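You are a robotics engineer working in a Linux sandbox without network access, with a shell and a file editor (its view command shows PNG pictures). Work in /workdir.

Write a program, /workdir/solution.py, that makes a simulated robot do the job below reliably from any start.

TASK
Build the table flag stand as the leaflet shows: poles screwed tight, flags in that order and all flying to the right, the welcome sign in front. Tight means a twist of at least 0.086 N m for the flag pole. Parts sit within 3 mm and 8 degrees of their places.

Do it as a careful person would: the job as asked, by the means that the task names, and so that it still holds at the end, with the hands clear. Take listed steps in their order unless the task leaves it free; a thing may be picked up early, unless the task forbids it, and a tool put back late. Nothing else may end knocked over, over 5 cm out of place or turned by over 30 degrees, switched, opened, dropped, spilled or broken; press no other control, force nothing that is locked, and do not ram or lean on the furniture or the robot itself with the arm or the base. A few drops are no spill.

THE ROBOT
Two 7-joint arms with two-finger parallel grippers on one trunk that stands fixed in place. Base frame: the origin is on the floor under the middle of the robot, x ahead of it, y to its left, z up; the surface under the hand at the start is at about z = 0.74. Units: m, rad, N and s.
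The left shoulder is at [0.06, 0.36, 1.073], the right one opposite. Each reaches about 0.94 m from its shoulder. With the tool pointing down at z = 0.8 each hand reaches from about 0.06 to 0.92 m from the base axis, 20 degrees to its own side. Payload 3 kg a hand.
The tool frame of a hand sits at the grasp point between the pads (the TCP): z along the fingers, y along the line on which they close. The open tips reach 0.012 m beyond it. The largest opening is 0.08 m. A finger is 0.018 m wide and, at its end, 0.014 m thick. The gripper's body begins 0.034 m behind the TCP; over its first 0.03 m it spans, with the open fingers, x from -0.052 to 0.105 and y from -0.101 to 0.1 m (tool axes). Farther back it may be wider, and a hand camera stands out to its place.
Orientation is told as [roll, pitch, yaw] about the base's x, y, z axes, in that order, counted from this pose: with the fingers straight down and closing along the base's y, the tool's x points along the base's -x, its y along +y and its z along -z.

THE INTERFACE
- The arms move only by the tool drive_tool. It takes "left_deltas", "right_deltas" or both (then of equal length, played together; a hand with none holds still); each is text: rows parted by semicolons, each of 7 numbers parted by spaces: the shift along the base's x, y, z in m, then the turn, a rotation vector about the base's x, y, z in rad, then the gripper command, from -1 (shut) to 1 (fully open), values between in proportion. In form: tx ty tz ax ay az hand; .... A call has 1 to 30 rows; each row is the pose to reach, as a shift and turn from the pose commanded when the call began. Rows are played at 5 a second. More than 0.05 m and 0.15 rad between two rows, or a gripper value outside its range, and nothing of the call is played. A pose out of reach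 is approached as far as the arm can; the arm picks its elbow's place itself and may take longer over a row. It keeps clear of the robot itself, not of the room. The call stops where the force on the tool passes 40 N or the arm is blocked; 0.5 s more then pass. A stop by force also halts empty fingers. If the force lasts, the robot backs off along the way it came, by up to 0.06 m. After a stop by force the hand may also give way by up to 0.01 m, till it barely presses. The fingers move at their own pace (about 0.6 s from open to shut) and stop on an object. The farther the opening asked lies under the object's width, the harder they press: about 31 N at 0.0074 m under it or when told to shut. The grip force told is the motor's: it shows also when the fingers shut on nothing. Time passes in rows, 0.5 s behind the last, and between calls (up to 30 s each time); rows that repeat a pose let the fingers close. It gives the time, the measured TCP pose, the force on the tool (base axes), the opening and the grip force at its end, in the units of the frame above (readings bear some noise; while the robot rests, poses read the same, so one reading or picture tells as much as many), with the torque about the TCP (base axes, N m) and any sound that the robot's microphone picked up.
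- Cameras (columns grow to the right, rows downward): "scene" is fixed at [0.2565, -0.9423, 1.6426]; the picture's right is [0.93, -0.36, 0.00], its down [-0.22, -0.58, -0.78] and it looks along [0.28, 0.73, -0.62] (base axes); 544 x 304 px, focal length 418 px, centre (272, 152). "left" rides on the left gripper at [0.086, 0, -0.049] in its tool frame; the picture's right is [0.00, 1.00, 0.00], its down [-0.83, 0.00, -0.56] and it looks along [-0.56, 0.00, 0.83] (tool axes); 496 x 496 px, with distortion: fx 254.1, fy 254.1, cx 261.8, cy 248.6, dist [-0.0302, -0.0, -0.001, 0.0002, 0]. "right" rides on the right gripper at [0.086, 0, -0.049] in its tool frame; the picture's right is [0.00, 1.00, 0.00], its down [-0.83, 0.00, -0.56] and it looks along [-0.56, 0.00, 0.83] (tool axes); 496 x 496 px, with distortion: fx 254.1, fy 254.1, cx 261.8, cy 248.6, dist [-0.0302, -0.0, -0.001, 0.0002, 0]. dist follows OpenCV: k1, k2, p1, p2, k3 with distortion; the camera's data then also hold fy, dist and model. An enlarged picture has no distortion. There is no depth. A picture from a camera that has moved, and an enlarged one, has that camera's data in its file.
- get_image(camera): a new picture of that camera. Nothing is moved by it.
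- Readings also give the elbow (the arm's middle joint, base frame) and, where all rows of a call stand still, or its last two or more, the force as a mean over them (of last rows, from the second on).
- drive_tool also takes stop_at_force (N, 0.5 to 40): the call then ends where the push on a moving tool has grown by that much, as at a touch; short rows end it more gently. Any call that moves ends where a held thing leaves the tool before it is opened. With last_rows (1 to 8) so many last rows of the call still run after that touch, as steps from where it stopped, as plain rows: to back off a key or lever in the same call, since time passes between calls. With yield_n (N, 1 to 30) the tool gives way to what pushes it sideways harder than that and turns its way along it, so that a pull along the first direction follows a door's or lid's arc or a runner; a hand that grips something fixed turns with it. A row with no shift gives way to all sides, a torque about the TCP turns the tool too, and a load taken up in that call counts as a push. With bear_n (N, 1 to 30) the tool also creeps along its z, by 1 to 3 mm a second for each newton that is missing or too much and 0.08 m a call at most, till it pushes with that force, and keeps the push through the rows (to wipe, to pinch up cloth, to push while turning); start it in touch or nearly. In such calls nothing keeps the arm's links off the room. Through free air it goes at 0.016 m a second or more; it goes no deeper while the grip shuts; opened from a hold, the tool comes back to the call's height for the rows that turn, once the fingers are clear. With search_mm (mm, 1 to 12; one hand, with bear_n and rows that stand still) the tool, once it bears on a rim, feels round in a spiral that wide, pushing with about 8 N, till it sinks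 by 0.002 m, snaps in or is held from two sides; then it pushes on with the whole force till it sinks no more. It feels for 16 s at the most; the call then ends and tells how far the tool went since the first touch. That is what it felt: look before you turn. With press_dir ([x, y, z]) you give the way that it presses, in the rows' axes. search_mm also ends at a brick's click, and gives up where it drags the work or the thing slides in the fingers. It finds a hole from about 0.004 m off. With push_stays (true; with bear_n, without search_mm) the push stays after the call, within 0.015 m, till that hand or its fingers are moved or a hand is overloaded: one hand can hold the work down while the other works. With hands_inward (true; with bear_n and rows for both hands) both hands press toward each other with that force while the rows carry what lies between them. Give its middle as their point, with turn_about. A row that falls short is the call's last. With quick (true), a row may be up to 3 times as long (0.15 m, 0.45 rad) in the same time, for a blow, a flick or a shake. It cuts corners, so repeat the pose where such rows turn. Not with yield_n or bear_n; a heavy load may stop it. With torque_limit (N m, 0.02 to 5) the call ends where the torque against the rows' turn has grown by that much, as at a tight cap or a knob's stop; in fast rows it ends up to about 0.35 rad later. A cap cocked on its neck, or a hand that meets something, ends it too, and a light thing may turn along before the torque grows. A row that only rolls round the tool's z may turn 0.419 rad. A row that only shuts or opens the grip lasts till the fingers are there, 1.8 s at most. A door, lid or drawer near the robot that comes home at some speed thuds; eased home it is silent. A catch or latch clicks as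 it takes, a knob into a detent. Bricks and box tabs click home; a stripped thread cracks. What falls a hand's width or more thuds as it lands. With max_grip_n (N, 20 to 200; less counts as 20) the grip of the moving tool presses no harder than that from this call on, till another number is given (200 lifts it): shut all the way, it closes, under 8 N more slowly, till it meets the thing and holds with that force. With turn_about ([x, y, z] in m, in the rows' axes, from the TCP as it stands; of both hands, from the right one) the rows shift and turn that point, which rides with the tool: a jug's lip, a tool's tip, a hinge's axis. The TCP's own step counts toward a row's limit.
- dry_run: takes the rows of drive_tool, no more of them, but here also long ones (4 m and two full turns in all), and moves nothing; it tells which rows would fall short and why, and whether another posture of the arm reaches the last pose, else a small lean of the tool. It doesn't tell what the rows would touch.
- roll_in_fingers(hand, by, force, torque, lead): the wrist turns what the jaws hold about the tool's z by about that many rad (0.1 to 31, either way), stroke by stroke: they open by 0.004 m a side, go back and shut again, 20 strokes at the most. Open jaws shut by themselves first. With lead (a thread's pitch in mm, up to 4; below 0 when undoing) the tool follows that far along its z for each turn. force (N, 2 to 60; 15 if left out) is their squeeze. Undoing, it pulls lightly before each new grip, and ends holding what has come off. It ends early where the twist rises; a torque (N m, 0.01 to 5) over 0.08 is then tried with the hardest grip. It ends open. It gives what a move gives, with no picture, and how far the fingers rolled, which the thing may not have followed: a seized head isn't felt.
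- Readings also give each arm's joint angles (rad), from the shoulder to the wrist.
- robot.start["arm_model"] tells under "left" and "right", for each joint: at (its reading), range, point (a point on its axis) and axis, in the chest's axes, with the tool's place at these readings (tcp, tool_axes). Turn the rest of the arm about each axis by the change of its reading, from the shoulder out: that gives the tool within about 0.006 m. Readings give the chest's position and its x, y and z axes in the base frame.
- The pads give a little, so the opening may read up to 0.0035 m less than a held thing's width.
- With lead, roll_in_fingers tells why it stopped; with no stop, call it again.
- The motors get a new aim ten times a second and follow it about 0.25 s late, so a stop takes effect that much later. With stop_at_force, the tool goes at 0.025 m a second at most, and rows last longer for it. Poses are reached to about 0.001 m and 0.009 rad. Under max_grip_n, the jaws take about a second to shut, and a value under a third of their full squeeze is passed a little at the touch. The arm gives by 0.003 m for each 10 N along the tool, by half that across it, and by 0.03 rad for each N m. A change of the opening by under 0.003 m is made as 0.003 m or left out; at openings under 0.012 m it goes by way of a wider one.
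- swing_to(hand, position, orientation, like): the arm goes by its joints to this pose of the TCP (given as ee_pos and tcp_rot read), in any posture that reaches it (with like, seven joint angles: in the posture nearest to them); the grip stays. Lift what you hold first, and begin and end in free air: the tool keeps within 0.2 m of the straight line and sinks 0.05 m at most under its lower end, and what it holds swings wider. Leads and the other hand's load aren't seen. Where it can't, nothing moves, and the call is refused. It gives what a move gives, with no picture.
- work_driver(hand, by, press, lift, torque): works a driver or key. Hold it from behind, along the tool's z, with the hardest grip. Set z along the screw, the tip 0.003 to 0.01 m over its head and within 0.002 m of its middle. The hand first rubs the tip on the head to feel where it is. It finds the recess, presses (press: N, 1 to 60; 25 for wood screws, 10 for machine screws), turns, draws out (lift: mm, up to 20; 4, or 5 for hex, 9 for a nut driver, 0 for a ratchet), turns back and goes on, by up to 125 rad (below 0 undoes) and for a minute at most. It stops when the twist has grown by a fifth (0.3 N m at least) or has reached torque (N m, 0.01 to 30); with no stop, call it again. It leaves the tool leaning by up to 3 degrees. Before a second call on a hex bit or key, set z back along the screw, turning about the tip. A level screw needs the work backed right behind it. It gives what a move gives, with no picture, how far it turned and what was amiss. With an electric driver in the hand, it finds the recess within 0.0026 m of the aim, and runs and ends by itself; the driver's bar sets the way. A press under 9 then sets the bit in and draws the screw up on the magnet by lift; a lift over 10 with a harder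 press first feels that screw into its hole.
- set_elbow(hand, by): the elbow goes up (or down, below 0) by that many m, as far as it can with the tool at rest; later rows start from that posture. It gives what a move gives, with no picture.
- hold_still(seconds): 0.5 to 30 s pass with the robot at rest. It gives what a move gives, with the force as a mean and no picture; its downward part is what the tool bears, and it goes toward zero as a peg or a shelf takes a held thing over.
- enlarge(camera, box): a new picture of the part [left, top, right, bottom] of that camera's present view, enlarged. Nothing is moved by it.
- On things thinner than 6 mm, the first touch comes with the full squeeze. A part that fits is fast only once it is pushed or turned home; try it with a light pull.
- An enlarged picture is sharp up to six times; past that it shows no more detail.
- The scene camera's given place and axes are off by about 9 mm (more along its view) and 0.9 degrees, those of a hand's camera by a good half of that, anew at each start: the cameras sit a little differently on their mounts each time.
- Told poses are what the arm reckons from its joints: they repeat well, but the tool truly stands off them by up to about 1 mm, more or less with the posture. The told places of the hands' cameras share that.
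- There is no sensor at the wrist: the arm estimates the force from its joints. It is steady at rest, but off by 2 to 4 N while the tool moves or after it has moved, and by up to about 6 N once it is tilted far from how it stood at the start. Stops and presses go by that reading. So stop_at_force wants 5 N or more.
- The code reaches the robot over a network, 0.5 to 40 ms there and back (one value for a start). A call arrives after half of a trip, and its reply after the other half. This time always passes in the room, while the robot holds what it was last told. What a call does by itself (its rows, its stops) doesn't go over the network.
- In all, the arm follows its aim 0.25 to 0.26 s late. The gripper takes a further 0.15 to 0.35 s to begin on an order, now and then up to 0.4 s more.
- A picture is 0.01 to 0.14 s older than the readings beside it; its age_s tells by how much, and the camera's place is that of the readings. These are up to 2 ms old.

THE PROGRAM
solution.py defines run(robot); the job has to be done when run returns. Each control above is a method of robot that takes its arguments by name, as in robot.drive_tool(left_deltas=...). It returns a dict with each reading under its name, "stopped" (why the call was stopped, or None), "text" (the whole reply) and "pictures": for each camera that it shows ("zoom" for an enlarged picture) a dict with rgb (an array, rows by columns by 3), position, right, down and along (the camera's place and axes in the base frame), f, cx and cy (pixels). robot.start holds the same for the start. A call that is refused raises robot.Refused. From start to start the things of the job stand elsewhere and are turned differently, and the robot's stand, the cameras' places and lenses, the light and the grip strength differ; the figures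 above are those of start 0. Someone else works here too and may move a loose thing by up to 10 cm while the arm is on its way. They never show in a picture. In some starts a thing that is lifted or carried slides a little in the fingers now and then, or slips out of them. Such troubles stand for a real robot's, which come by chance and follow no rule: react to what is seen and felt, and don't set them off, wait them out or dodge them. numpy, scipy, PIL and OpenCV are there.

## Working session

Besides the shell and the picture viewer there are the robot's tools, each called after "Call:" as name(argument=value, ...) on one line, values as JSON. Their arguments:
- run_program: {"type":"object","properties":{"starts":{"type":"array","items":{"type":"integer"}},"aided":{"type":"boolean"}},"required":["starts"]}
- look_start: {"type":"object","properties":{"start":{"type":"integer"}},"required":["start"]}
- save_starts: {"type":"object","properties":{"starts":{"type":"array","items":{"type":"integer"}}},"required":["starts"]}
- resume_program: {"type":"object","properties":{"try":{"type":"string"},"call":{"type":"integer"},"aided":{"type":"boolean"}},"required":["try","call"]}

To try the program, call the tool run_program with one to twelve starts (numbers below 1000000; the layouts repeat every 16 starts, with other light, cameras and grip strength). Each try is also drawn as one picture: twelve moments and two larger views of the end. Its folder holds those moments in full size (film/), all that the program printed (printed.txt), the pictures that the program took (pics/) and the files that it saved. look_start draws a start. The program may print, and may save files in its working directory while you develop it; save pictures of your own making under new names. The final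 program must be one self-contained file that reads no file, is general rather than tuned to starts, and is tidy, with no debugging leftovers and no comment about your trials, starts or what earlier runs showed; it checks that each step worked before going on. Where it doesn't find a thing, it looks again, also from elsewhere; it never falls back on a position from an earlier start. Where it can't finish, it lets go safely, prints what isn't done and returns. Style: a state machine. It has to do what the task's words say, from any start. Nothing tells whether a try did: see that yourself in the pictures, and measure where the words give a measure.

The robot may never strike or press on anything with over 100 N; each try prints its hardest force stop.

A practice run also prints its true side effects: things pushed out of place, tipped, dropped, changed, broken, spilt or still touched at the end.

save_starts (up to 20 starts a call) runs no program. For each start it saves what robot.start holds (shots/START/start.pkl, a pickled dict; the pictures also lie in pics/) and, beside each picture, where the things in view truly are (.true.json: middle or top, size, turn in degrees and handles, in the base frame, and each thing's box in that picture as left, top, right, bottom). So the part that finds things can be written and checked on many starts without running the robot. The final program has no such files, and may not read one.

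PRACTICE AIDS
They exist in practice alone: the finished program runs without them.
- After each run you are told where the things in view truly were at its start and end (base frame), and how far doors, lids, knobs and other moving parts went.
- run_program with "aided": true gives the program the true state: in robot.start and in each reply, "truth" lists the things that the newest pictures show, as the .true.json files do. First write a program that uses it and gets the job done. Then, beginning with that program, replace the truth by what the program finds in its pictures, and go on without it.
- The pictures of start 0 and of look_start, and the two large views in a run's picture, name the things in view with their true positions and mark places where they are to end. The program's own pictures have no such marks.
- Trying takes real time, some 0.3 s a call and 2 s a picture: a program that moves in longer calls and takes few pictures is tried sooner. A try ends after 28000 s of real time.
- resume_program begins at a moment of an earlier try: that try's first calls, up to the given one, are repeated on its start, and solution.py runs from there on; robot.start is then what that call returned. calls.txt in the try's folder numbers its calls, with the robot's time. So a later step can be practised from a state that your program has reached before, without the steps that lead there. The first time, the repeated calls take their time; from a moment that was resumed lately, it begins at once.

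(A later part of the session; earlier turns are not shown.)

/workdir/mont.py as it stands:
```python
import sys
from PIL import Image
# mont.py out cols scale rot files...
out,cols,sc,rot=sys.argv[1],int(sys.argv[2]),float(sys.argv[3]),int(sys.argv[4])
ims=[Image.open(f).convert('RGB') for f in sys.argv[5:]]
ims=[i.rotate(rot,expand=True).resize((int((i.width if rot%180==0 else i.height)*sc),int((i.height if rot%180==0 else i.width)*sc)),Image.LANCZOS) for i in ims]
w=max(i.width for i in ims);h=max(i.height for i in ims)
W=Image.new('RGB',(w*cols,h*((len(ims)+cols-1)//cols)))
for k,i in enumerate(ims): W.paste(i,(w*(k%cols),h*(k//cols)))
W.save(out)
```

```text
   T table flag [0.636, -0.255, 0.784] -94.0 0
   T ball finial [0.756, 0.088, 0.755] 100.0 0
   T rosette [0.721, 0.026, 0.744] -145.0 0
   T table flag [0.596, -0.253, 0.784] -94.0 0
   T ball finial [0.444, -0.08, 0.755] 151.0 0
   T rosette [0.647, 0.135, 0.744] 76.0 0
   T table flag [0.557, -0.25, 0.784] -94.0 0
   T ball finial [0.745, -0.381, 0.755] -72.0 0
   T welcome sign [0.511, -0.252, 0.764] -94.0 0
   T flag pole [0.576, 0.372, 0.839] 95.0 0
   T flag pole [0.646, 0.378, 0.839] 95.0 0

.....................................................................................................................................................................................................................................................................................................................................................................................................................................................................................................................................................................................................................................................................................................................................................................................................................................................................................................................................................................................................................................................................................................................................................................................................................................................................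.......................................................................................................................................................................................................................................................................................
SUM 4 0 ["1 SURVEY None: the left arm did not arrive (stopped in row 16 (left hand): the force on the tool passed its limit at 40 N (the readings are from after the stop); the commanded pose is now the measured one) ['park', 'cross', 'follow']"]

start 3: the program ran to its end; ended at 4 s after 4 calls; force stops 1, the hardest at 40 N; side effects: none; picture: runs/034_start3/film.png
truly, at the start (base frame, m): weighted flag base middle [0.565, 0.05, 0.764], turned -90.0 degrees; rosette middle [0.479, -0.007, 0.744], turned -11.0 degrees; table flag middle [0.825, -0.207, 0.784], turned -92.0 degrees; ball finial middle [0.491, -0.393, 0.755], turned -67.0 degrees; rosette middle [0.456, 0.049, 0.744], turned -82.0 degrees; table flag middle [0.785, -0.206, 0.784], turned -92.0 degrees; ball finial middle [0.69, -0.054, 0.755], turned -81.0 degrees; rosette middle [0.719, 0.189, 0.744], turned 124.0 degrees; table flag middle [0.745, -0.204, 0.784], turned -92.0 degrees; ball finial middle [0.789, -0.348, 0.755], turned 88.0 degrees; rosette middle [0.736, -0.018, 0.744], turned -161.0 degrees; table flag middle [0.705, -0.203, 0.784], turned -92.0 degrees; ball finial middle [0.603, -0.361, 0.755], turned 157.0 degrees; welcome sign middle [0.66, -0.206, 0.764], turned -92.0 degrees; flag pole middle [0.729, 0.387, 0.839], turned 62.0 degrees; flag pole middle [0.791, 0.354, 0.839], turned 62.0 degrees
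truly, at the end (base frame, m): weighted flag base middle [0.565, 0.05, 0.764], turned -90.0 degrees; rosette middle [0.479, -0.007, 0.744], turned -11.0 degrees; table flag middle [0.825, -0.207, 0.784], turned -92.0 degrees; ball finial middle [0.491, -0.393, 0.755], turned -67.0 degrees; rosette middle [0.456, 0.049, 0.744], turned -82.0 degrees; table flag middle [0.785, -0.206, 0.784], turned -92.0 degrees; ball finial middle [0.69, -0.054, 0.755], turned -81.0 degrees; rosette middle [0.719, 0.189, 0.744], turned 124.0 degrees; table flag middle [0.745, -0.204, 0.784], turned -92.0 degrees; ball finial middle [0.789, -0.348, 0.755], turned 88.0 degrees; rosette middle [0.736, -0.018, 0.744], turned -161.0 degrees; table flag middle [0.705, -0.203, 0.784], turned -92.0 degrees; ball finial middle [0.603, -0.361, 0.755], turned 157.0 degrees; welcome sign middle [0.66, -0.206, 0.764], turned -92.0 degrees; flag pole middle [0.729, 0.387, 0.839], turned 62.0 degrees; flag pole middle [0.791, 0.354, 0.839], turned 62.0 degrees
sured one
   T weighted flag base [0.565, 0.05, 0.764] -90.0 0
   T rosette [0.479, -0.007, 0.744] -11.0 0
   T table flag [0.825, -0.207, 0.784] -92.0 0
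   T ball finial [0.491, -0.393, 0.755] -67.0 0
   T rosette [0.456, 0.049, 0.744] -82.0 0
   T table flag [0.785, -0.206, 0.784] -92.0 0
   T ball finial [0.69, -0.054, 0.755] -81.0 0
   T rosette [0.719, 0.189, 0.744] 124.0 0
   T table flag [0.745, -0.204, 0.784] -92.0 0
   T ball finial [0.789, -0.348, 0.755] 88.0 0
   T rosette [0.736, -0.018, 0.744] -161.0 0
   T table flag [0.705, -0.203, 0.784] -92.0 0
   T ball finial [0.603, -0.361, 0.755] 157.0 0
   T welcome sign [0.66, -0.206, 0.764] -92.0 0
   T flag pole [0.729, 0.387, 0.839] 62.0 0
   T flag pole [0.791, 0.354, 0.839] 62.0 0

............................................................................................................................................................................................................................................................................................................................................................................................................................................................................................................................................................................................................................................................................................................................................................................................................................................................................................................................................................................................................................................................................................................................................................................................................................................................................................................................................................................................................................................................................................................................................................
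SUM 4 0 ["1 SURVEY None: the left arm did not arrive (stopped in row 16 (left hand): the force on the tool passed its limit at 40 N (the readings are from after the stop); the commanded pose is now the measured one) ['park', 'cross', 'follow']"]

start 5: the program ran to its end; ended at 165 s after 81 calls; force stops 0; side effects: none; picture: runs/034_start5/film.png
truly, at the start (base frame, m): weighted flag base middle [0.529, 0.207, 0.764], turned -99.0 degrees; rosette middle [0.651, 0.321, 0.744], turned 83.0 degrees; table flag middle [0.815, 0.03, 0.784], turned -81.0 degrees; ball finial middle [0.518, -0.094, 0.755], turned 101.0 degrees; rosette middle [0.755, 0.259, 0.744], turned 58.0 degrees; table flag middle [0.775, 0.024, 0.784], turned -81.0 degrees; ball finial middle [0.686, 0.149, 0.755], turned 94.0 degrees; rosette middle [0.756, 0.173, 0.744], turned 23.0 degrees; table flag middle [0.736, 0.019, 0.784], turned -81.0 degrees; ball finial middle [0.506, -0.045, 0.755], turned 150.0 degrees; rosette middle [0.816, -0.134, 0.744], turned 175.0 degrees; table flag middle [0.696, 0.013, 0.784], turned -81.0 degrees; ball finial middle [0.736, -0.141, 0.755], turned 37.0 degrees; welcome sign middle [0.653, 0.001, 0.764], turned -81.0 degrees; flag pole middle [0.643, 0.546, 0.839], turned 81.0 degrees; flag pole middle [0.712, 0.534, 0.839], turned 81.0 degrees
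truly, at the end (base frame, m): weighted flag base middle [0.529, 0.207, 0.764], turned -99.0 degrees; rosette middle [0.651, 0.321, 0.744], turned 83.0 degrees; table flag middle [0.815, 0.03, 0.784], turned -81.0 degrees; rosette middle [0.755, 0.259, 0.744], turned 58.0 degrees; table flag middle [0.775, 0.024, 0.784], turned -81.0 degrees; ball finial middle [0.686, 0.149, 0.755], turned 94.0 degrees; rosette middle [0.758, 0.172, 0.744], turned 31.0 degrees; table flag middle [0.736, 0.019, 0.784], turned -81.0 degrees; rosette middle [0.816, -0.134, 0.744], turned 175.0 degrees; table flag middle [0.696, 0.013, 0.784], turned -81.0 degrees; ball finial middle [0.736, -0.141, 0.755], turned 37.0 degrees; welcome sign middle [0.653, 0.001, 0.764], turned -81.0 degrees; flag pole middle [0.643, 0.546, 0.839], turned 81.0 degrees; flag pole middle [0.712, 0.534, 0.839], turned 81.0 degrees; flag pole middle [0.632, 0.477, 0.839], turned 81.0 degrees; flag pole middle [0.701, 0.465, 0.839], turned 81.0 degrees
ock  None [0.673, 0.505, 0.757] -9
   B rack  None [0.733, 0.018, 0.748] -81
   B pole  None [0.632, 0.476, 0.819] 0
   B pole  None [0.643, 0.545, 0.819] 0
   B pole  None [0.702, 0.465, 0.819] 0
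   B pole  None [0.713, 0.534, 0.819] 0
   B flag green None [0.693, 0.015, 0.788] -81
   B flag red None [0.735, 0.015, 0.788] -81
   B flag yellow None [0.773, 0.023, 0.788] -81
   B flag blue None [0.813, 0.03, 0.788] -81
   B sign  None [0.649, 0.002, 0.769] -81
   B rosette  None [0.651, 0.323, 0.746] 0
   B rosette  None [0.816, -0.132, 0.746] 0
   B rosette  None [0.757, 0.172, 0.777] 0
   B rosette  None [0.756, 0.258, 0.746] 0
   B finial  None [0.505, -0.045, 0.757] 0
   B finial  None [0.735, -0.14, 0.757] 0
   B finial  None [0.518, -0.095, 0.757] 0
   B finial  None [0.685, 0.15, 0.757] 0

............................................................................................................................................................................................................................................................................................................................................................................................................................................................................................................................................................................................................................................................................................................................................................................................................................................................................................................................................................................................................................................................................................................................................................................................................................................................................................................................................................................................................................................................................................................................................................
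SUM 81 0 ["78 FIT rosette: the left arm did not arrive (stopped in row 3 (left hand): the held thing left the tool; the commanded pose is now the measured one) ['travel', 'cross', 'follow']"]

start 6: the program ran to its end; ended at 700 s after 237 calls; force stops 0; side effects: none; picture: runs/034_start6/film.png
truly, at the start (base frame, m): weighted flag base middle [0.615, 0.2, 0.764], turned -90.0 degrees; rosette middle [0.463, 0.218, 0.744], turned 61.0 degrees; table flag middle [0.86, -0.065, 0.784], turned -90.0 degrees; ball finial middle [0.442, 0.087, 0.755], turned 139.0 degrees; rosette middle [0.79, 0.227, 0.744], turned 175.0 degrees; table flag middle [0.82, -0.065, 0.784], turned -90.0 degrees; ball finial middle [0.397, -0.081, 0.755], turned 82.0 degrees; rosette middle [0.83, 0.37, 0.744], turned -90.0 degrees; table flag middle [0.78, -0.065, 0.784], turned -90.0 degrees; ball finial middle [0.697, -0.233, 0.755], turned -3.0 degrees; rosette middle [0.713, 0.257, 0.744], turned -68.0 degrees; table flag middle [0.74, -0.065, 0.784], turned -90.0 degrees; ball finial middle [0.559, -0.052, 0.755], turned -135.0 degrees; welcome sign middle [0.695, -0.07, 0.764], turned -90.0 degrees; flag pole middle [0.53, 0.584, 0.839], turned 80.0 degrees; flag pole middle [0.599, 0.572, 0.839], turned 80.0 degrees
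truly, at the end (base frame, m): weighted flag base middle [0.615, 0.2, 0.764], turned -90.0 degrees; rosette middle [0.622, 0.15, 0.774], turned -14.0 degrees; table flag middle [0.86, -0.065, 0.784], turned -90.0 degrees; ball finial middle [0.442, 0.087, 0.755], turned 139.0 degrees; rosette middle [0.623, 0.049, 0.774], turned 160.0 degrees; table flag middle [0.82, -0.065, 0.784], turned -90.0 degrees; ball finial middle [0.397, -0.081, 0.755], turned 82.0 degrees; table flag middle [0.78, -0.065, 0.784], turned -90.0 degrees; ball finial middle [0.697, -0.233, 0.755], turned -3.0 degrees; rosette middle [0.623, 0.25, 0.774], turned 67.0 degrees; table flag middle [0.74, -0.065, 0.784], turned -90.0 degrees; ball finial middle [0.441, 0.0, 0.755], turned -90.0 degrees; welcome sign middle [0.695, -0.07, 0.764], turned -90.0 degrees; flag pole middle [0.623, 0.05, 0.871], turned 49.0 degrees; flag pole middle [0.623, 0.15, 0.871], turned -18.0 degrees; flag holder middle [0.778, -0.07, 0.761], turned -90.0 degrees
T flag holder [0.778, -0.07, 0.761] -90.0 0
   B base  None [0.614, 0.199, 0.758] -90
   B block  None [0.558, 0.542, 0.757] -11
   B rack  None [0.775, -0.068, 0.748] -90
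   B pole  2 [0.622, 0.15, 0.852] -90
   B pole  3 [0.622, 0.05, 0.852] -15
   B pole  None [0.585, 0.501, 0.819] 0
   B pole  None [0.599, 0.57, 0.819] 0
   B flag green None [0.735, -0.065, 0.788] -90
   B flag red None [0.777, -0.065, 0.788] -90
   B flag yellow None [0.815, -0.065, 0.788] -90
   B flag blue None [0.857, -0.062, 0.788] -90
   B sign  None [0.69, -0.071, 0.769] -90
   B rosette  2 [0.622, 0.149, 0.776] -75
   B rosette  3 [0.623, 0.05, 0.776] -15
   B rosette  1 [0.622, 0.251, 0.776] 135
   B rosette  0 [0.624, 0.35, 0.776] -15
   B finial  None [0.395, -0.08, 0.757] 0
   B finial  None [0.44, 0.087, 0.757] 0
   B finial  None [0.44, 0.002, 0.757] 45
   B finial  None [0.695, -0.23, 0.757] 0

............................................................................................................................................................................................................................................................................................................................................................................................................................................................................................................................................................................................................................................................................................................................................................................................................................................................................................................................................................................................................................................................................................................................................................................................................................................................................................................................................................................................................................................................................................................................................................
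SUM 237 5 ["234 TIGHTEN pole: the left arm did not arrive (it fell short) ['travel', 'cross', 'follow']"]

start 7: the program ran to its end; ended at 269 s after 139 calls; force stops 0; side effects: none; picture: runs/034_start7/film.png
truly, at the start (base frame, m): weighted flag base middle [0.623, 0.214, 0.764], turned -89.0 degrees; rosette middle [0.572, 0.587, 0.744], turned -50.0 degrees; table flag middle [0.858, -0.062, 0.784], turned -88.0 degrees; ball finial middle [0.565, -0.147, 0.755], turned -61.0 degrees; rosette middle [0.718, 0.198, 0.744], turned -115.0 degrees; table flag middle [0.818, -0.064, 0.784], turned -88.0 degrees; ball finial middle [0.543, 0.006, 0.755], turned 44.0 degrees; rosette middle [0.813, 0.128, 0.744], turned 60.0 degrees; table flag middle [0.778, -0.065, 0.784], turned -88.0 degrees; ball finial middle [0.638, -0.05, 0.755], turned 146.0 degrees; rosette middle [0.494, 0.375, 0.744], turned 93.0 degrees; table flag middle [0.738, -0.067, 0.784], turned -88.0 degrees; ball finial middle [0.777, -0.205, 0.755], turned -171.0 degrees; welcome sign middle [0.693, -0.074, 0.764], turned -88.0 degrees; flag pole middle [0.655, 0.525, 0.839], turned 90.0 degrees; flag pole middle [0.725, 0.525, 0.839], turned 90.0 degrees
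truly, at the end (base frame, m): weighted flag base middle [0.623, 0.214, 0.764], turned -89.0 degrees; rosette middle [0.596, 0.443, 0.744], turned -60.0 degrees; table flag middle [0.858, -0.062, 0.784], turned -88.0 degrees; ball finial middle [0.565, -0.147, 0.755], turned -61.0 degrees; rosette middle [0.634, 0.065, 0.774], turned 8.0 degrees; table flag middle [0.818, -0.064, 0.784], turned -88.0 degrees; ball finial middle [0.543, 0.006, 0.755], turned 44.0 degrees; rosette middle [0.632, 0.165, 0.774], turned 46.0 degrees; table flag middle [0.778, -0.065, 0.784], turned -88.0 degrees; ball finial middle [0.638, -0.05, 0.755], turned 146.0 degrees; rosette middle [0.629, 0.265, 0.774], turned 80.0 degrees; table flag middle [0.738, -0.067, 0.784], turned -88.0 degrees; ball finial middle [0.777, -0.205, 0.755], turned -171.0 degrees; welcome sign middle [0.693, -0.074, 0.764], turned -88.0 degrees; flag pole middle [0.655, 0.525, 0.839], turned 90.0 degrees; flag pole middle [0.725, 0.525, 0.839], turned 90.0 degrees
  None [0.69, 0.49, 0.757] -1
   B rack  None [0.775, -0.07, 0.748] -90
   B pole  None [0.654, 0.456, 0.819] 0
   B pole  None [0.656, 0.526, 0.819] 0
   B pole  None [0.724, 0.454, 0.819] 0
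   B pole  None [0.726, 0.524, 0.819] 0
   B flag green None [0.735, -0.067, 0.788] -90
   B flag red None [0.777, -0.065, 0.788] -90
   B flag yellow None [0.815, -0.065, 0.788] -90
   B flag blue None [0.857, -0.062, 0.788] -90
   B sign  None [0.69, -0.073, 0.769] -90
   B rosette  1 [0.631, 0.264, 0.775] -14
   B rosette  3 [0.635, 0.065, 0.775] 121
   B rosette  2 [0.634, 0.164, 0.775] -14
   B rosette  None [0.574, 0.588, 0.776] 0
   B finial  None [0.565, -0.148, 0.757] 0
   B finial  None [0.543, 0.005, 0.757] 0
   B finial  None [0.638, -0.05, 0.757] 0
   B finial  None [0.778, -0.203, 0.757] 0

............................................................................................................................................................................................................................................................................................................................................................................................................................................................................................................................................................................................................................................................................................................................................................................................................................................................................................................................................................................................................................................................................................................................................................................................................................................................................................................................................................................................................................................................................................................................................................
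SUM 139 3 ["136 FIT rosette: the left arm did not arrive (stopped in row 18 (left hand): the held thing left the tool; the commanded pose is now the measured one) ['travel', 'cross', 'follow']"]

start 8: the program ran to its end; ended at 188 s after 93 calls; force stops 0; side effects: flag rosette is still touched; picture: runs/034_start8/film.png
truly, at the start (base frame, m): weighted flag base middle [0.565, 0.1, 0.764], turned -90.0 degrees; rosette middle [0.699, 0.16, 0.744], turned -140.0 degrees; table flag middle [0.821, -0.168, 0.784], turned -92.0 degrees; ball finial middle [0.361, 0.008, 0.755], turned -153.0 degrees; rosette middle [0.476, -0.011, 0.744], turned -75.0 degrees; table flag middle [0.781, -0.167, 0.784], turned -92.0 degrees; ball finial middle [0.709, 0.071, 0.755], turned 173.0 degrees; rosette middle [0.756, -0.003, 0.744], turned -84.0 degrees; table flag middle [0.741, -0.165, 0.784], turned -92.0 degrees; ball finial middle [0.475, -0.06, 0.755], turned 43.0 degrees; rosette middle [0.68, -0.047, 0.744], turned -122.0 degrees; table flag middle [0.701, -0.164, 0.784], turned -92.0 degrees; ball finial middle [0.629, -0.272, 0.755], turned -147.0 degrees; welcome sign middle [0.656, -0.168, 0.764], turned -92.0 degrees; flag pole middle [0.563, 0.473, 0.839], turned 50.0 degrees; flag pole middle [0.617, 0.429, 0.839], turned 50.0 degrees
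truly, at the end (base frame, m): weighted flag base middle [0.565, 0.1, 0.764], turned -90.0 degrees; table flag middle [0.821, -0.168, 0.784], turned -92.0 degrees; ball finial middle [0.361, 0.008, 0.755], turned -153.0 degrees; rosette middle [0.476, -0.011, 0.744], turned -75.0 degrees; table flag middle [0.781, -0.167, 0.784], turned -92.0 degrees; ball finial middle [0.709, 0.071, 0.755], turned 173.0 degrees; rosette middle [0.756, -0.003, 0.744], turned -84.0 degrees; table flag middle [0.741, -0.165, 0.784], turned -92.0 degrees; ball finial middle [0.475, -0.06, 0.755], turned 43.0 degrees; rosette middle [0.573, -0.044, 0.793], turned -128.0 degrees; table flag middle [0.701, -0.164, 0.784], turned -92.0 degrees; ball finial middle [0.629, -0.272, 0.755], turned -147.0 degrees; welcome sign middle [0.656, -0.168, 0.764], turned -92.0 degrees; flag pole middle [0.563, 0.473, 0.839], turned 50.0 degrees; flag pole middle [0.617, 0.429, 0.839], turned 50.0 degrees; flag pole middle [0.518, 0.419, 0.839], turned 50.0 degrees
, 0.429, 0.839] 50.0 0
   T flag pole [0.518, 0.419, 0.839] 50.0 0
   B base  None [0.565, 0.101, 0.758] -90
   B block  None [0.57, 0.427, 0.757] -39
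   B rack  None [0.737, -0.168, 0.748] -90
   B pole  None [0.521, 0.422, 0.819] 0
   B pole  None [0.565, 0.477, 0.819] 0
   B pole  None [0.575, 0.378, 0.819] 0
   B pole  None [0.619, 0.433, 0.819] 0
   B flag green None [0.697, -0.165, 0.788] -90
   B flag red None [0.74, -0.165, 0.788] -90
   B flag yellow None [0.777, -0.167, 0.788] -90
   B flag blue None [0.82, -0.167, 0.788] -90
   B sign  None [0.653, -0.171, 0.769] -90
   B rosette  None [0.476, -0.007, 0.746] 0
   B rosette  None [0.608, -0.028, 0.814] 0
   B rosette  None [0.756, 0.0, 0.746] 0
   B rosette  None [0.701, 0.165, 0.746] 0
   B finial  None [0.628, -0.27, 0.757] 0
   B finial  None [0.475, -0.058, 0.757] 0
   B finial  None [0.363, 0.012, 0.757] 0
   B finial  None [0.71, 0.075, 0.757] 0

............................................................................................................................................................................................................................................................................................................................................................................................................................................................................................................................................................................................................................................................................................................................................................................................................................................................................................................................................................................................................................................................................................................................................................................................................................................................................................................................................................................................................................................................................................................................................................
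SUM 93 0 ["90 FIT rosette: the rosette sticks on its post ['slide_on']"]

start 10: the program ran to its end; ended at 4 s after 4 calls; force stops 1, the hardest at 40 N; side effects: none; picture: runs/034_start10/film.png
truly, at the start (base frame, m): weighted flag base middle [0.423, -0.127, 0.764], turned 101.0 degrees; rosette middle [0.825, 0.021, 0.744], turned 102.0 degrees; table flag middle [0.812, -0.25, 0.784], turned -92.0 degrees; ball finial middle [0.623, -0.383, 0.755], turned -107.0 degrees; rosette middle [0.731, 0.425, 0.744], turned -57.0 degrees; table flag middle [0.772, -0.248, 0.784], turned -92.0 degrees; ball finial middle [0.898, -0.117, 0.755], turned 120.0 degrees; rosette middle [0.589, 0.215, 0.744], turned 47.0 degrees; table flag middle [0.732, -0.246, 0.784], turned -92.0 degrees; ball finial middle [0.669, -0.407, 0.755], turned 31.0 degrees; rosette middle [0.717, -0.028, 0.744], turned -71.0 degrees; table flag middle [0.692, -0.245, 0.784], turned -92.0 degrees; ball finial middle [0.527, -0.504, 0.755], turned -1.0 degrees; welcome sign middle [0.647, -0.248, 0.764], turned -92.0 degrees; flag pole middle [0.738, 0.272, 0.839], turned 81.0 degrees; flag pole middle [0.807, 0.261, 0.839], turned 81.0 degrees
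truly, at the end (base frame, m): weighted flag base middle [0.423, -0.127, 0.764], turned 101.0 degrees; rosette middle [0.825, 0.021, 0.744], turned 102.0 degrees; table flag middle [0.812, -0.25, 0.784], turned -92.0 degrees; ball finial middle [0.623, -0.383, 0.755], turned -107.0 degrees; rosette middle [0.731, 0.425, 0.744], turned -57.0 degrees; table flag middle [0.772, -0.248, 0.784], turned -92.0 degrees; ball finial middle [0.898, -0.117, 0.755], turned 120.0 degrees; rosette middle [0.589, 0.215, 0.744], turned 47.0 degrees; table flag middle [0.732, -0.246, 0.784], turned -92.0 degrees; ball finial middle [0.669, -0.407, 0.755], turned 31.0 degrees; rosette middle [0.717, -0.028, 0.744], turned -71.0 degrees; table flag middle [0.692, -0.245, 0.784], turned -92.0 degrees; ball finial middle [0.527, -0.504, 0.755], turned -1.0 degrees; welcome sign middle [0.647, -0.248, 0.764], turned -92.0 degrees; flag pole middle [0.738, 0.272, 0.839], turned 81.0 degrees; flag pole middle [0.807, 0.261, 0.839], turned 81.0 degrees
sured one
   T weighted flag base [0.423, -0.127, 0.764] 101.0 0
   T rosette [0.825, 0.021, 0.744] 102.0 0
   T table flag [0.812, -0.25, 0.784] -92.0 0
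   T ball finial [0.623, -0.383, 0.755] -107.0 0
   T rosette [0.731, 0.425, 0.744] -57.0 0
   T table flag [0.772, -0.248, 0.784] -92.0 0
   T ball finial [0.898, -0.117, 0.755] 120.0 0
   T rosette [0.589, 0.215, 0.744] 47.0 0
   T table flag [0.732, -0.246, 0.784] -92.0 0
   T ball finial [0.669, -0.407, 0.755] 31.0 0
   T rosette [0.717, -0.028, 0.744] -71.0 0
   T table flag [0.692, -0.245, 0.784] -92.0 0
   T ball finial [0.527, -0.504, 0.755] -1.0 0
   T welcome sign [0.647, -0.248, 0.764] -92.0 0
   T flag pole [0.738, 0.272, 0.839] 81.0 0
   T flag pole [0.807, 0.261, 0.839] 81.0 0

............................................................................................................................................................................................................................................................................................................................................................................................................................................................................................................................................................................................................................................................................................................................................................................................................................................................................................................................................................................................................................................................................................................................................................................................................................................................................................................................................................................................................................................................................................................................................................
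SUM 4 0 ["1 SURVEY None: the left arm did not arrive (stopped in row 16 (left hand): the force on the tool passed its limit at 40 N (the readings are from after the stop); the commanded pose is now the measured one) ['park', 'cross', 'follow']"]

start 11: the program ran to its end; ended at 3 s after 4 calls; force stops 1, the hardest at 40 N; side effects: none; picture: runs/034_start11/film.png
truly, at the start (base frame, m): weighted flag base middle [0.56, 0.063, 0.764], turned -89.0 degrees; rosette middle [0.731, 0.229, 0.744], turned 168.0 degrees; table flag middle [0.822, -0.231, 0.784], turned -89.0 degrees; ball finial middle [0.636, -0.424, 0.755], turned 104.0 degrees; rosette middle [0.846, -0.048, 0.744], turned -87.0 degrees; table flag middle [0.782, -0.232, 0.784], turned -89.0 degrees; ball finial middle [0.522, -0.202, 0.755], turned -57.0 degrees; rosette middle [0.664, 0.102, 0.744], turned 152.0 degrees; table flag middle [0.742, -0.233, 0.784], turned -89.0 degrees; ball finial middle [0.475, -0.017, 0.755], turned 73.0 degrees; rosette middle [0.453, 0.089, 0.744], turned 102.0 degrees; table flag middle [0.702, -0.233, 0.784], turned -89.0 degrees; ball finial middle [0.644, -0.038, 0.755], turned -89.0 degrees; welcome sign middle [0.657, -0.24, 0.764], turned -89.0 degrees; flag pole middle [0.624, 0.392, 0.839], turned 84.0 degrees; flag pole middle [0.693, 0.385, 0.839], turned 84.0 degrees
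truly, at the end (base frame, m): weighted flag base middle [0.56, 0.063, 0.764], turned -89.0 degrees; rosette middle [0.731, 0.229, 0.744], turned 168.0 degrees; table flag middle [0.822, -0.231, 0.784], turned -89.0 degrees; ball finial middle [0.636, -0.424, 0.755], turned 104.0 degrees; rosette middle [0.846, -0.048, 0.744], turned -87.0 degrees; table flag middle [0.782, -0.232, 0.784], turned -89.0 degrees; ball finial middle [0.522, -0.202, 0.755], turned -57.0 degrees; rosette middle [0.664, 0.102, 0.744], turned 152.0 degrees; table flag middle [0.742, -0.233, 0.784], turned -89.0 degrees; ball finial middle [0.475, -0.017, 0.755], turned 73.0 degrees; rosette middle [0.453, 0.089, 0.744], turned 102.0 degrees; table flag middle [0.702, -0.233, 0.784], turned -89.0 degrees; ball finial middle [0.644, -0.038, 0.755], turned -89.0 degrees; welcome sign middle [0.657, -0.24, 0.764], turned -89.0 degrees; flag pole middle [0.624, 0.392, 0.839], turned 84.0 degrees; flag pole middle [0.693, 0.385, 0.839], turned 84.0 degrees
asured one
   T weighted flag base [0.56, 0.063, 0.764] -89.0 0
   T rosette [0.731, 0.229, 0.744] 168.0 0
   T table flag [0.822, -0.231, 0.784] -89.0 0
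   T ball finial [0.636, -0.424, 0.755] 104.0 0
   T rosette [0.846, -0.048, 0.744] -87.0 0
   T table flag [0.782, -0.232, 0.784] -89.0 0
   T ball finial [0.522, -0.202, 0.755] -57.0 0
   T rosette [0.664, 0.102, 0.744] 152.0 0
   T table flag [0.742, -0.233, 0.784] -89.0 0
   T ball finial [0.475, -0.017, 0.755] 73.0 0
   T rosette [0.453, 0.089, 0.744] 102.0 0
   T table flag [0.702, -0.233, 0.784] -89.0 0
   T ball finial [0.644, -0.038, 0.755] -89.0 0
   T welcome sign [0.657, -0.24, 0.764] -89.0 0
   T flag pole [0.624, 0.392, 0.839] 84.0 0
   T flag pole [0.693, 0.385, 0.839] 84.0 0

............................................................................................................................................................................................................................................................................................................................................................................................................................................................................................................................................................................................................................................................................................................................................................................................................................................................................................................................................................................................................................................................................................................................................................................................................................................................................................................................................................................................................................................................................................................................................................
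SUM 4 0 ["1 SURVEY None: the left arm did not arrive (stopped in row 15 (left hand): the force on the tool passed its limit at 40 N (the readings are from after the stop); the commanded pose is now the measured one) ['park', 'cross', 'follow']"]

start 12: the program ran to its end; ended at 1127 s after 363 calls; force stops 0; side effects: none; picture: runs/034_start12/film.png
truly, at the start (base frame, m): weighted flag base middle [0.491, 0.195, 0.764], turned 67.0 degrees; rosette middle [0.521, 0.441, 0.744], turned 65.0 degrees; table flag middle [0.819, -0.099, 0.784], turned -90.0 degrees; ball finial middle [0.681, 0.286, 0.755], turned -149.0 degrees; rosette middle [0.658, 0.112, 0.744], turned 22.0 degrees; table flag middle [0.779, -0.099, 0.784], turned -90.0 degrees; ball finial middle [0.489, -0.102, 0.755], turned 175.0 degrees; rosette middle [0.462, -0.051, 0.744], turned 81.0 degrees; table flag middle [0.739, -0.1, 0.784], turned -90.0 degrees; ball finial middle [0.761, 0.072, 0.755], turned 139.0 degrees; rosette middle [0.734, 0.279, 0.744], turned -85.0 degrees; table flag middle [0.699, -0.1, 0.784], turned -90.0 degrees; ball finial middle [0.503, -0.168, 0.755], turned -25.0 degrees; welcome sign middle [0.654, -0.106, 0.764], turned -90.0 degrees; flag pole middle [0.684, 0.479, 0.839], turned 87.0 degrees; flag pole middle [0.754, 0.476, 0.839], turned 87.0 degrees
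truly, at the end (base frame, m): weighted flag base middle [0.491, 0.195, 0.764], turned 67.0 degrees; rosette middle [0.425, 0.06, 0.774], turned 57.0 degrees; table flag middle [0.818, -0.1, 0.784], turned -89.0 degrees; ball finial middle [0.382, -0.059, 0.755], turned -164.0 degrees; rosette middle [0.503, 0.244, 0.774], turned 14.0 degrees; table flag middle [0.778, -0.1, 0.784], turned -89.0 degrees; ball finial middle [0.489, -0.102, 0.755], turned 175.0 degrees; rosette middle [0.542, 0.337, 0.774], turned 118.0 degrees; table flag middle [0.518, 0.281, 0.921], turned 68.0 degrees; ball finial middle [0.761, 0.072, 0.755], turned 139.0 degrees; rosette middle [0.464, 0.152, 0.774], turned -109.0 degrees; table flag middle [0.557, 0.373, 0.921], turned 67.0 degrees; ball finial middle [0.503, -0.168, 0.755], turned -25.0 degrees; welcome sign middle [0.653, -0.107, 0.764], turned -89.0 degrees; flag pole middle [0.542, 0.336, 0.871], turned 76.0 degrees; flag pole middle [0.425, 0.06, 0.871], turned 32.0 degrees
0.871] 76.0 0
   T flag pole [0.425, 0.06, 0.871] 32.0 0
   B base  None [0.492, 0.196, 0.758] 67
   B block  None [0.718, 0.442, 0.757] -2
   B rack  None [0.737, -0.105, 0.748] -90
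   B pole  2 [0.503, 0.245, 0.852] -68
   B pole  3 [0.543, 0.336, 0.852] 7
   B pole  1 [0.464, 0.151, 0.852] -8
   B pole  0 [0.424, 0.059, 0.852] -38
   B flag green 3 [0.558, 0.375, 0.925] 67
   B flag red 2 [0.519, 0.283, 0.925] 68
   B flag yellow None [0.775, -0.102, 0.788] -90
   B flag blue None [0.817, -0.102, 0.788] -90
   B sign  None [0.653, -0.108, 0.769] -90
   B rosette  3 [0.543, 0.337, 0.775] 37
   B rosette  0 [0.425, 0.059, 0.776] -8
   B rosette  1 [0.465, 0.151, 0.776] -23
   B rosette  2 [0.503, 0.245, 0.776] -8
   B finial  None [0.505, -0.17, 0.757] 0
   B finial  None [0.49, -0.105, 0.757] 0
   B finial  None [0.381, -0.061, 0.757] -15
   B finial  None [0.76, 0.07, 0.757] 0

............................................................................................................................................................................................................................................................................................................................................................................................................................................................................................................................................................................................................................................................................................................................................................................................................................................................................................................................................................................................................................................................................................................................................................................................................................................................................................................................................................................................................................................................................................................................................................
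SUM 363 10 ["360 TAKE flag: the right arm did not arrive (it fell short) ['travel', 'cross', 'follow']"]

start 14: the program ran to its end; ended at 257 s after 130 calls; force stops 0; side effects: none; picture: runs/034_start14/film.png
truly, at the start (base frame, m): weighted flag base middle [0.517, 0.092, 0.764], turned -21.0 degrees; rosette middle [0.518, 0.276, 0.744], turned 73.0 degrees; table flag middle [0.773, -0.125, 0.784], turned -91.0 degrees; ball finial middle [0.592, -0.24, 0.755], turned 111.0 degrees; rosette middle [0.711, 0.281, 0.744], turned 53.0 degrees; table flag middle [0.733, -0.125, 0.784], turned -91.0 degrees; ball finial middle [0.752, -0.002, 0.755], turned 6.0 degrees; rosette middle [0.639, 0.281, 0.744], turned 38.0 degrees; table flag middle [0.693, -0.125, 0.784], turned -91.0 degrees; ball finial middle [0.741, 0.082, 0.755], turned -93.0 degrees; rosette middle [0.802, 0.161, 0.744], turned 115.0 degrees; table flag middle [0.653, -0.124, 0.784], turned -91.0 degrees; ball finial middle [0.544, -0.121, 0.755], turned -33.0 degrees; welcome sign middle [0.608, -0.129, 0.764], turned -91.0 degrees; flag pole middle [0.626, 0.471, 0.839], turned 100.0 degrees; flag pole middle [0.694, 0.484, 0.839], turned 100.0 degrees
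truly, at the end (base frame, m): weighted flag base middle [0.517, 0.092, 0.764], turned -21.0 degrees; table flag middle [0.773, -0.125, 0.784], turned -91.0 degrees; ball finial middle [0.592, -0.24, 0.755], turned 111.0 degrees; rosette middle [0.708, 0.231, 0.744], turned 52.0 degrees; table flag middle [0.733, -0.125, 0.784], turned -91.0 degrees; rosette middle [0.474, 0.118, 0.774], turned -88.0 degrees; table flag middle [0.693, -0.125, 0.784], turned -91.0 degrees; rosette middle [0.66, 0.045, 0.774], turned 47.0 degrees; table flag middle [0.653, -0.124, 0.784], turned -91.0 degrees; welcome sign middle [0.608, -0.129, 0.764], turned -91.0 degrees; flag pole middle [0.626, 0.471, 0.839], turned 100.0 degrees; flag pole middle [0.694, 0.484, 0.839], turned 100.0 degrees; flag pole middle [0.638, 0.402, 0.839], turned 100.0 degrees; flag pole middle [0.707, 0.415, 0.839], turned 100.0 degrees; pole holder middle [0.666, 0.443, 0.755], turned -80.0 degrees; leaflet middle [0.959, 0.149, 0.873], turned -95.0 degrees
0
   T leaflet [0.959, 0.149, 0.873] -95.0 0
   B base  None [0.519, 0.09, 0.758] -21
   B block  None [0.668, 0.442, 0.757] 10
   B rack  None [0.692, -0.128, 0.748] -90
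   B pole  None [0.639, 0.402, 0.819] 0
   B pole  None [0.627, 0.471, 0.819] 0
   B pole  None [0.708, 0.414, 0.819] 0
   B pole  None [0.696, 0.483, 0.819] 0
   B flag green None [0.652, -0.125, 0.788] -90
   B flag red None [0.692, -0.127, 0.788] -90
   B flag yellow None [0.73, -0.127, 0.788] -90
   B flag blue None [0.772, -0.127, 0.788] -90
   B sign  None [0.608, -0.131, 0.769] -90
   B rosette  3 [0.66, 0.044, 0.775] -66
   B rosette  1 [0.474, 0.117, 0.775] -126
   B rosette  None [0.711, 0.28, 0.746] 0
   B rosette  2 [0.567, 0.081, 0.776] 9
   B finial  None [0.74, 0.08, 0.757] 0
   B finial  None [0.543, -0.123, 0.757] 0
   B finial  None [0.593, -0.243, 0.757] 0
   B finial  None [0.75, -0.003, 0.757] 0

............................................................................................................................................................................................................................................................................................................................................................................................................................................................................................................................................................................................................................................................................................................................................................................................................................................................................................................................................................................................................................................................................................................................................................................................................................................................................................................................................................................................................................................................................................................................................................
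SUM 130 3 ["127 TAKE rosette: a rosette is not where it was expected ['grasp', 'sight', 'measure']"]
```

```bash
cd /workdir; for s in 2 3 10 11; do grep -h "#1 " runs/034_start$s/printed.txt | cut -c1-130; done; python mont.py v/a.png 2 1.0 0 $(for s in 2 3 10 11; do ls runs/034_start$s/film/* | tail -1; done); ls runs/034_start2/pics
```

```text
  #1 drive l n19  p[411.7, 621.6, 1078.6] F[2.0, -0.8, 0.6] T[0.06, 0.12, -0.06] op80.1 g0 stopped in row 16 (left hand): the forc
  #1 drive l n19  p[407.4, 613.1, 1078.9] F[2.6, -0.1, -0.3] T[-0.18, 0.35, -0.02] op80.1 g0 stopped in row 16 (left hand): the fo
  #1 drive l n21  p[432.8, 549.4, 1077.0] F[-0.1, -3.8, -0.4] T[0.03, 0.04, -0.29] op80.0 g0 stopped in row 16 (left hand): the fo
  #1 drive l n17  p[408.4, 623.0, 1078.0] F[4.1, -0.3, 1.6] T[0.0, 0.35, -0.1] op80.1 g0 stopped in row 15 (left hand): the force 
000_left.json
000_left.png
000_right.json
000_right.png
000_scene.json
000_scene.png
002_scene.json
002_scene.png
003_left.json
003_left.png
004_right.json
004_right.png
```

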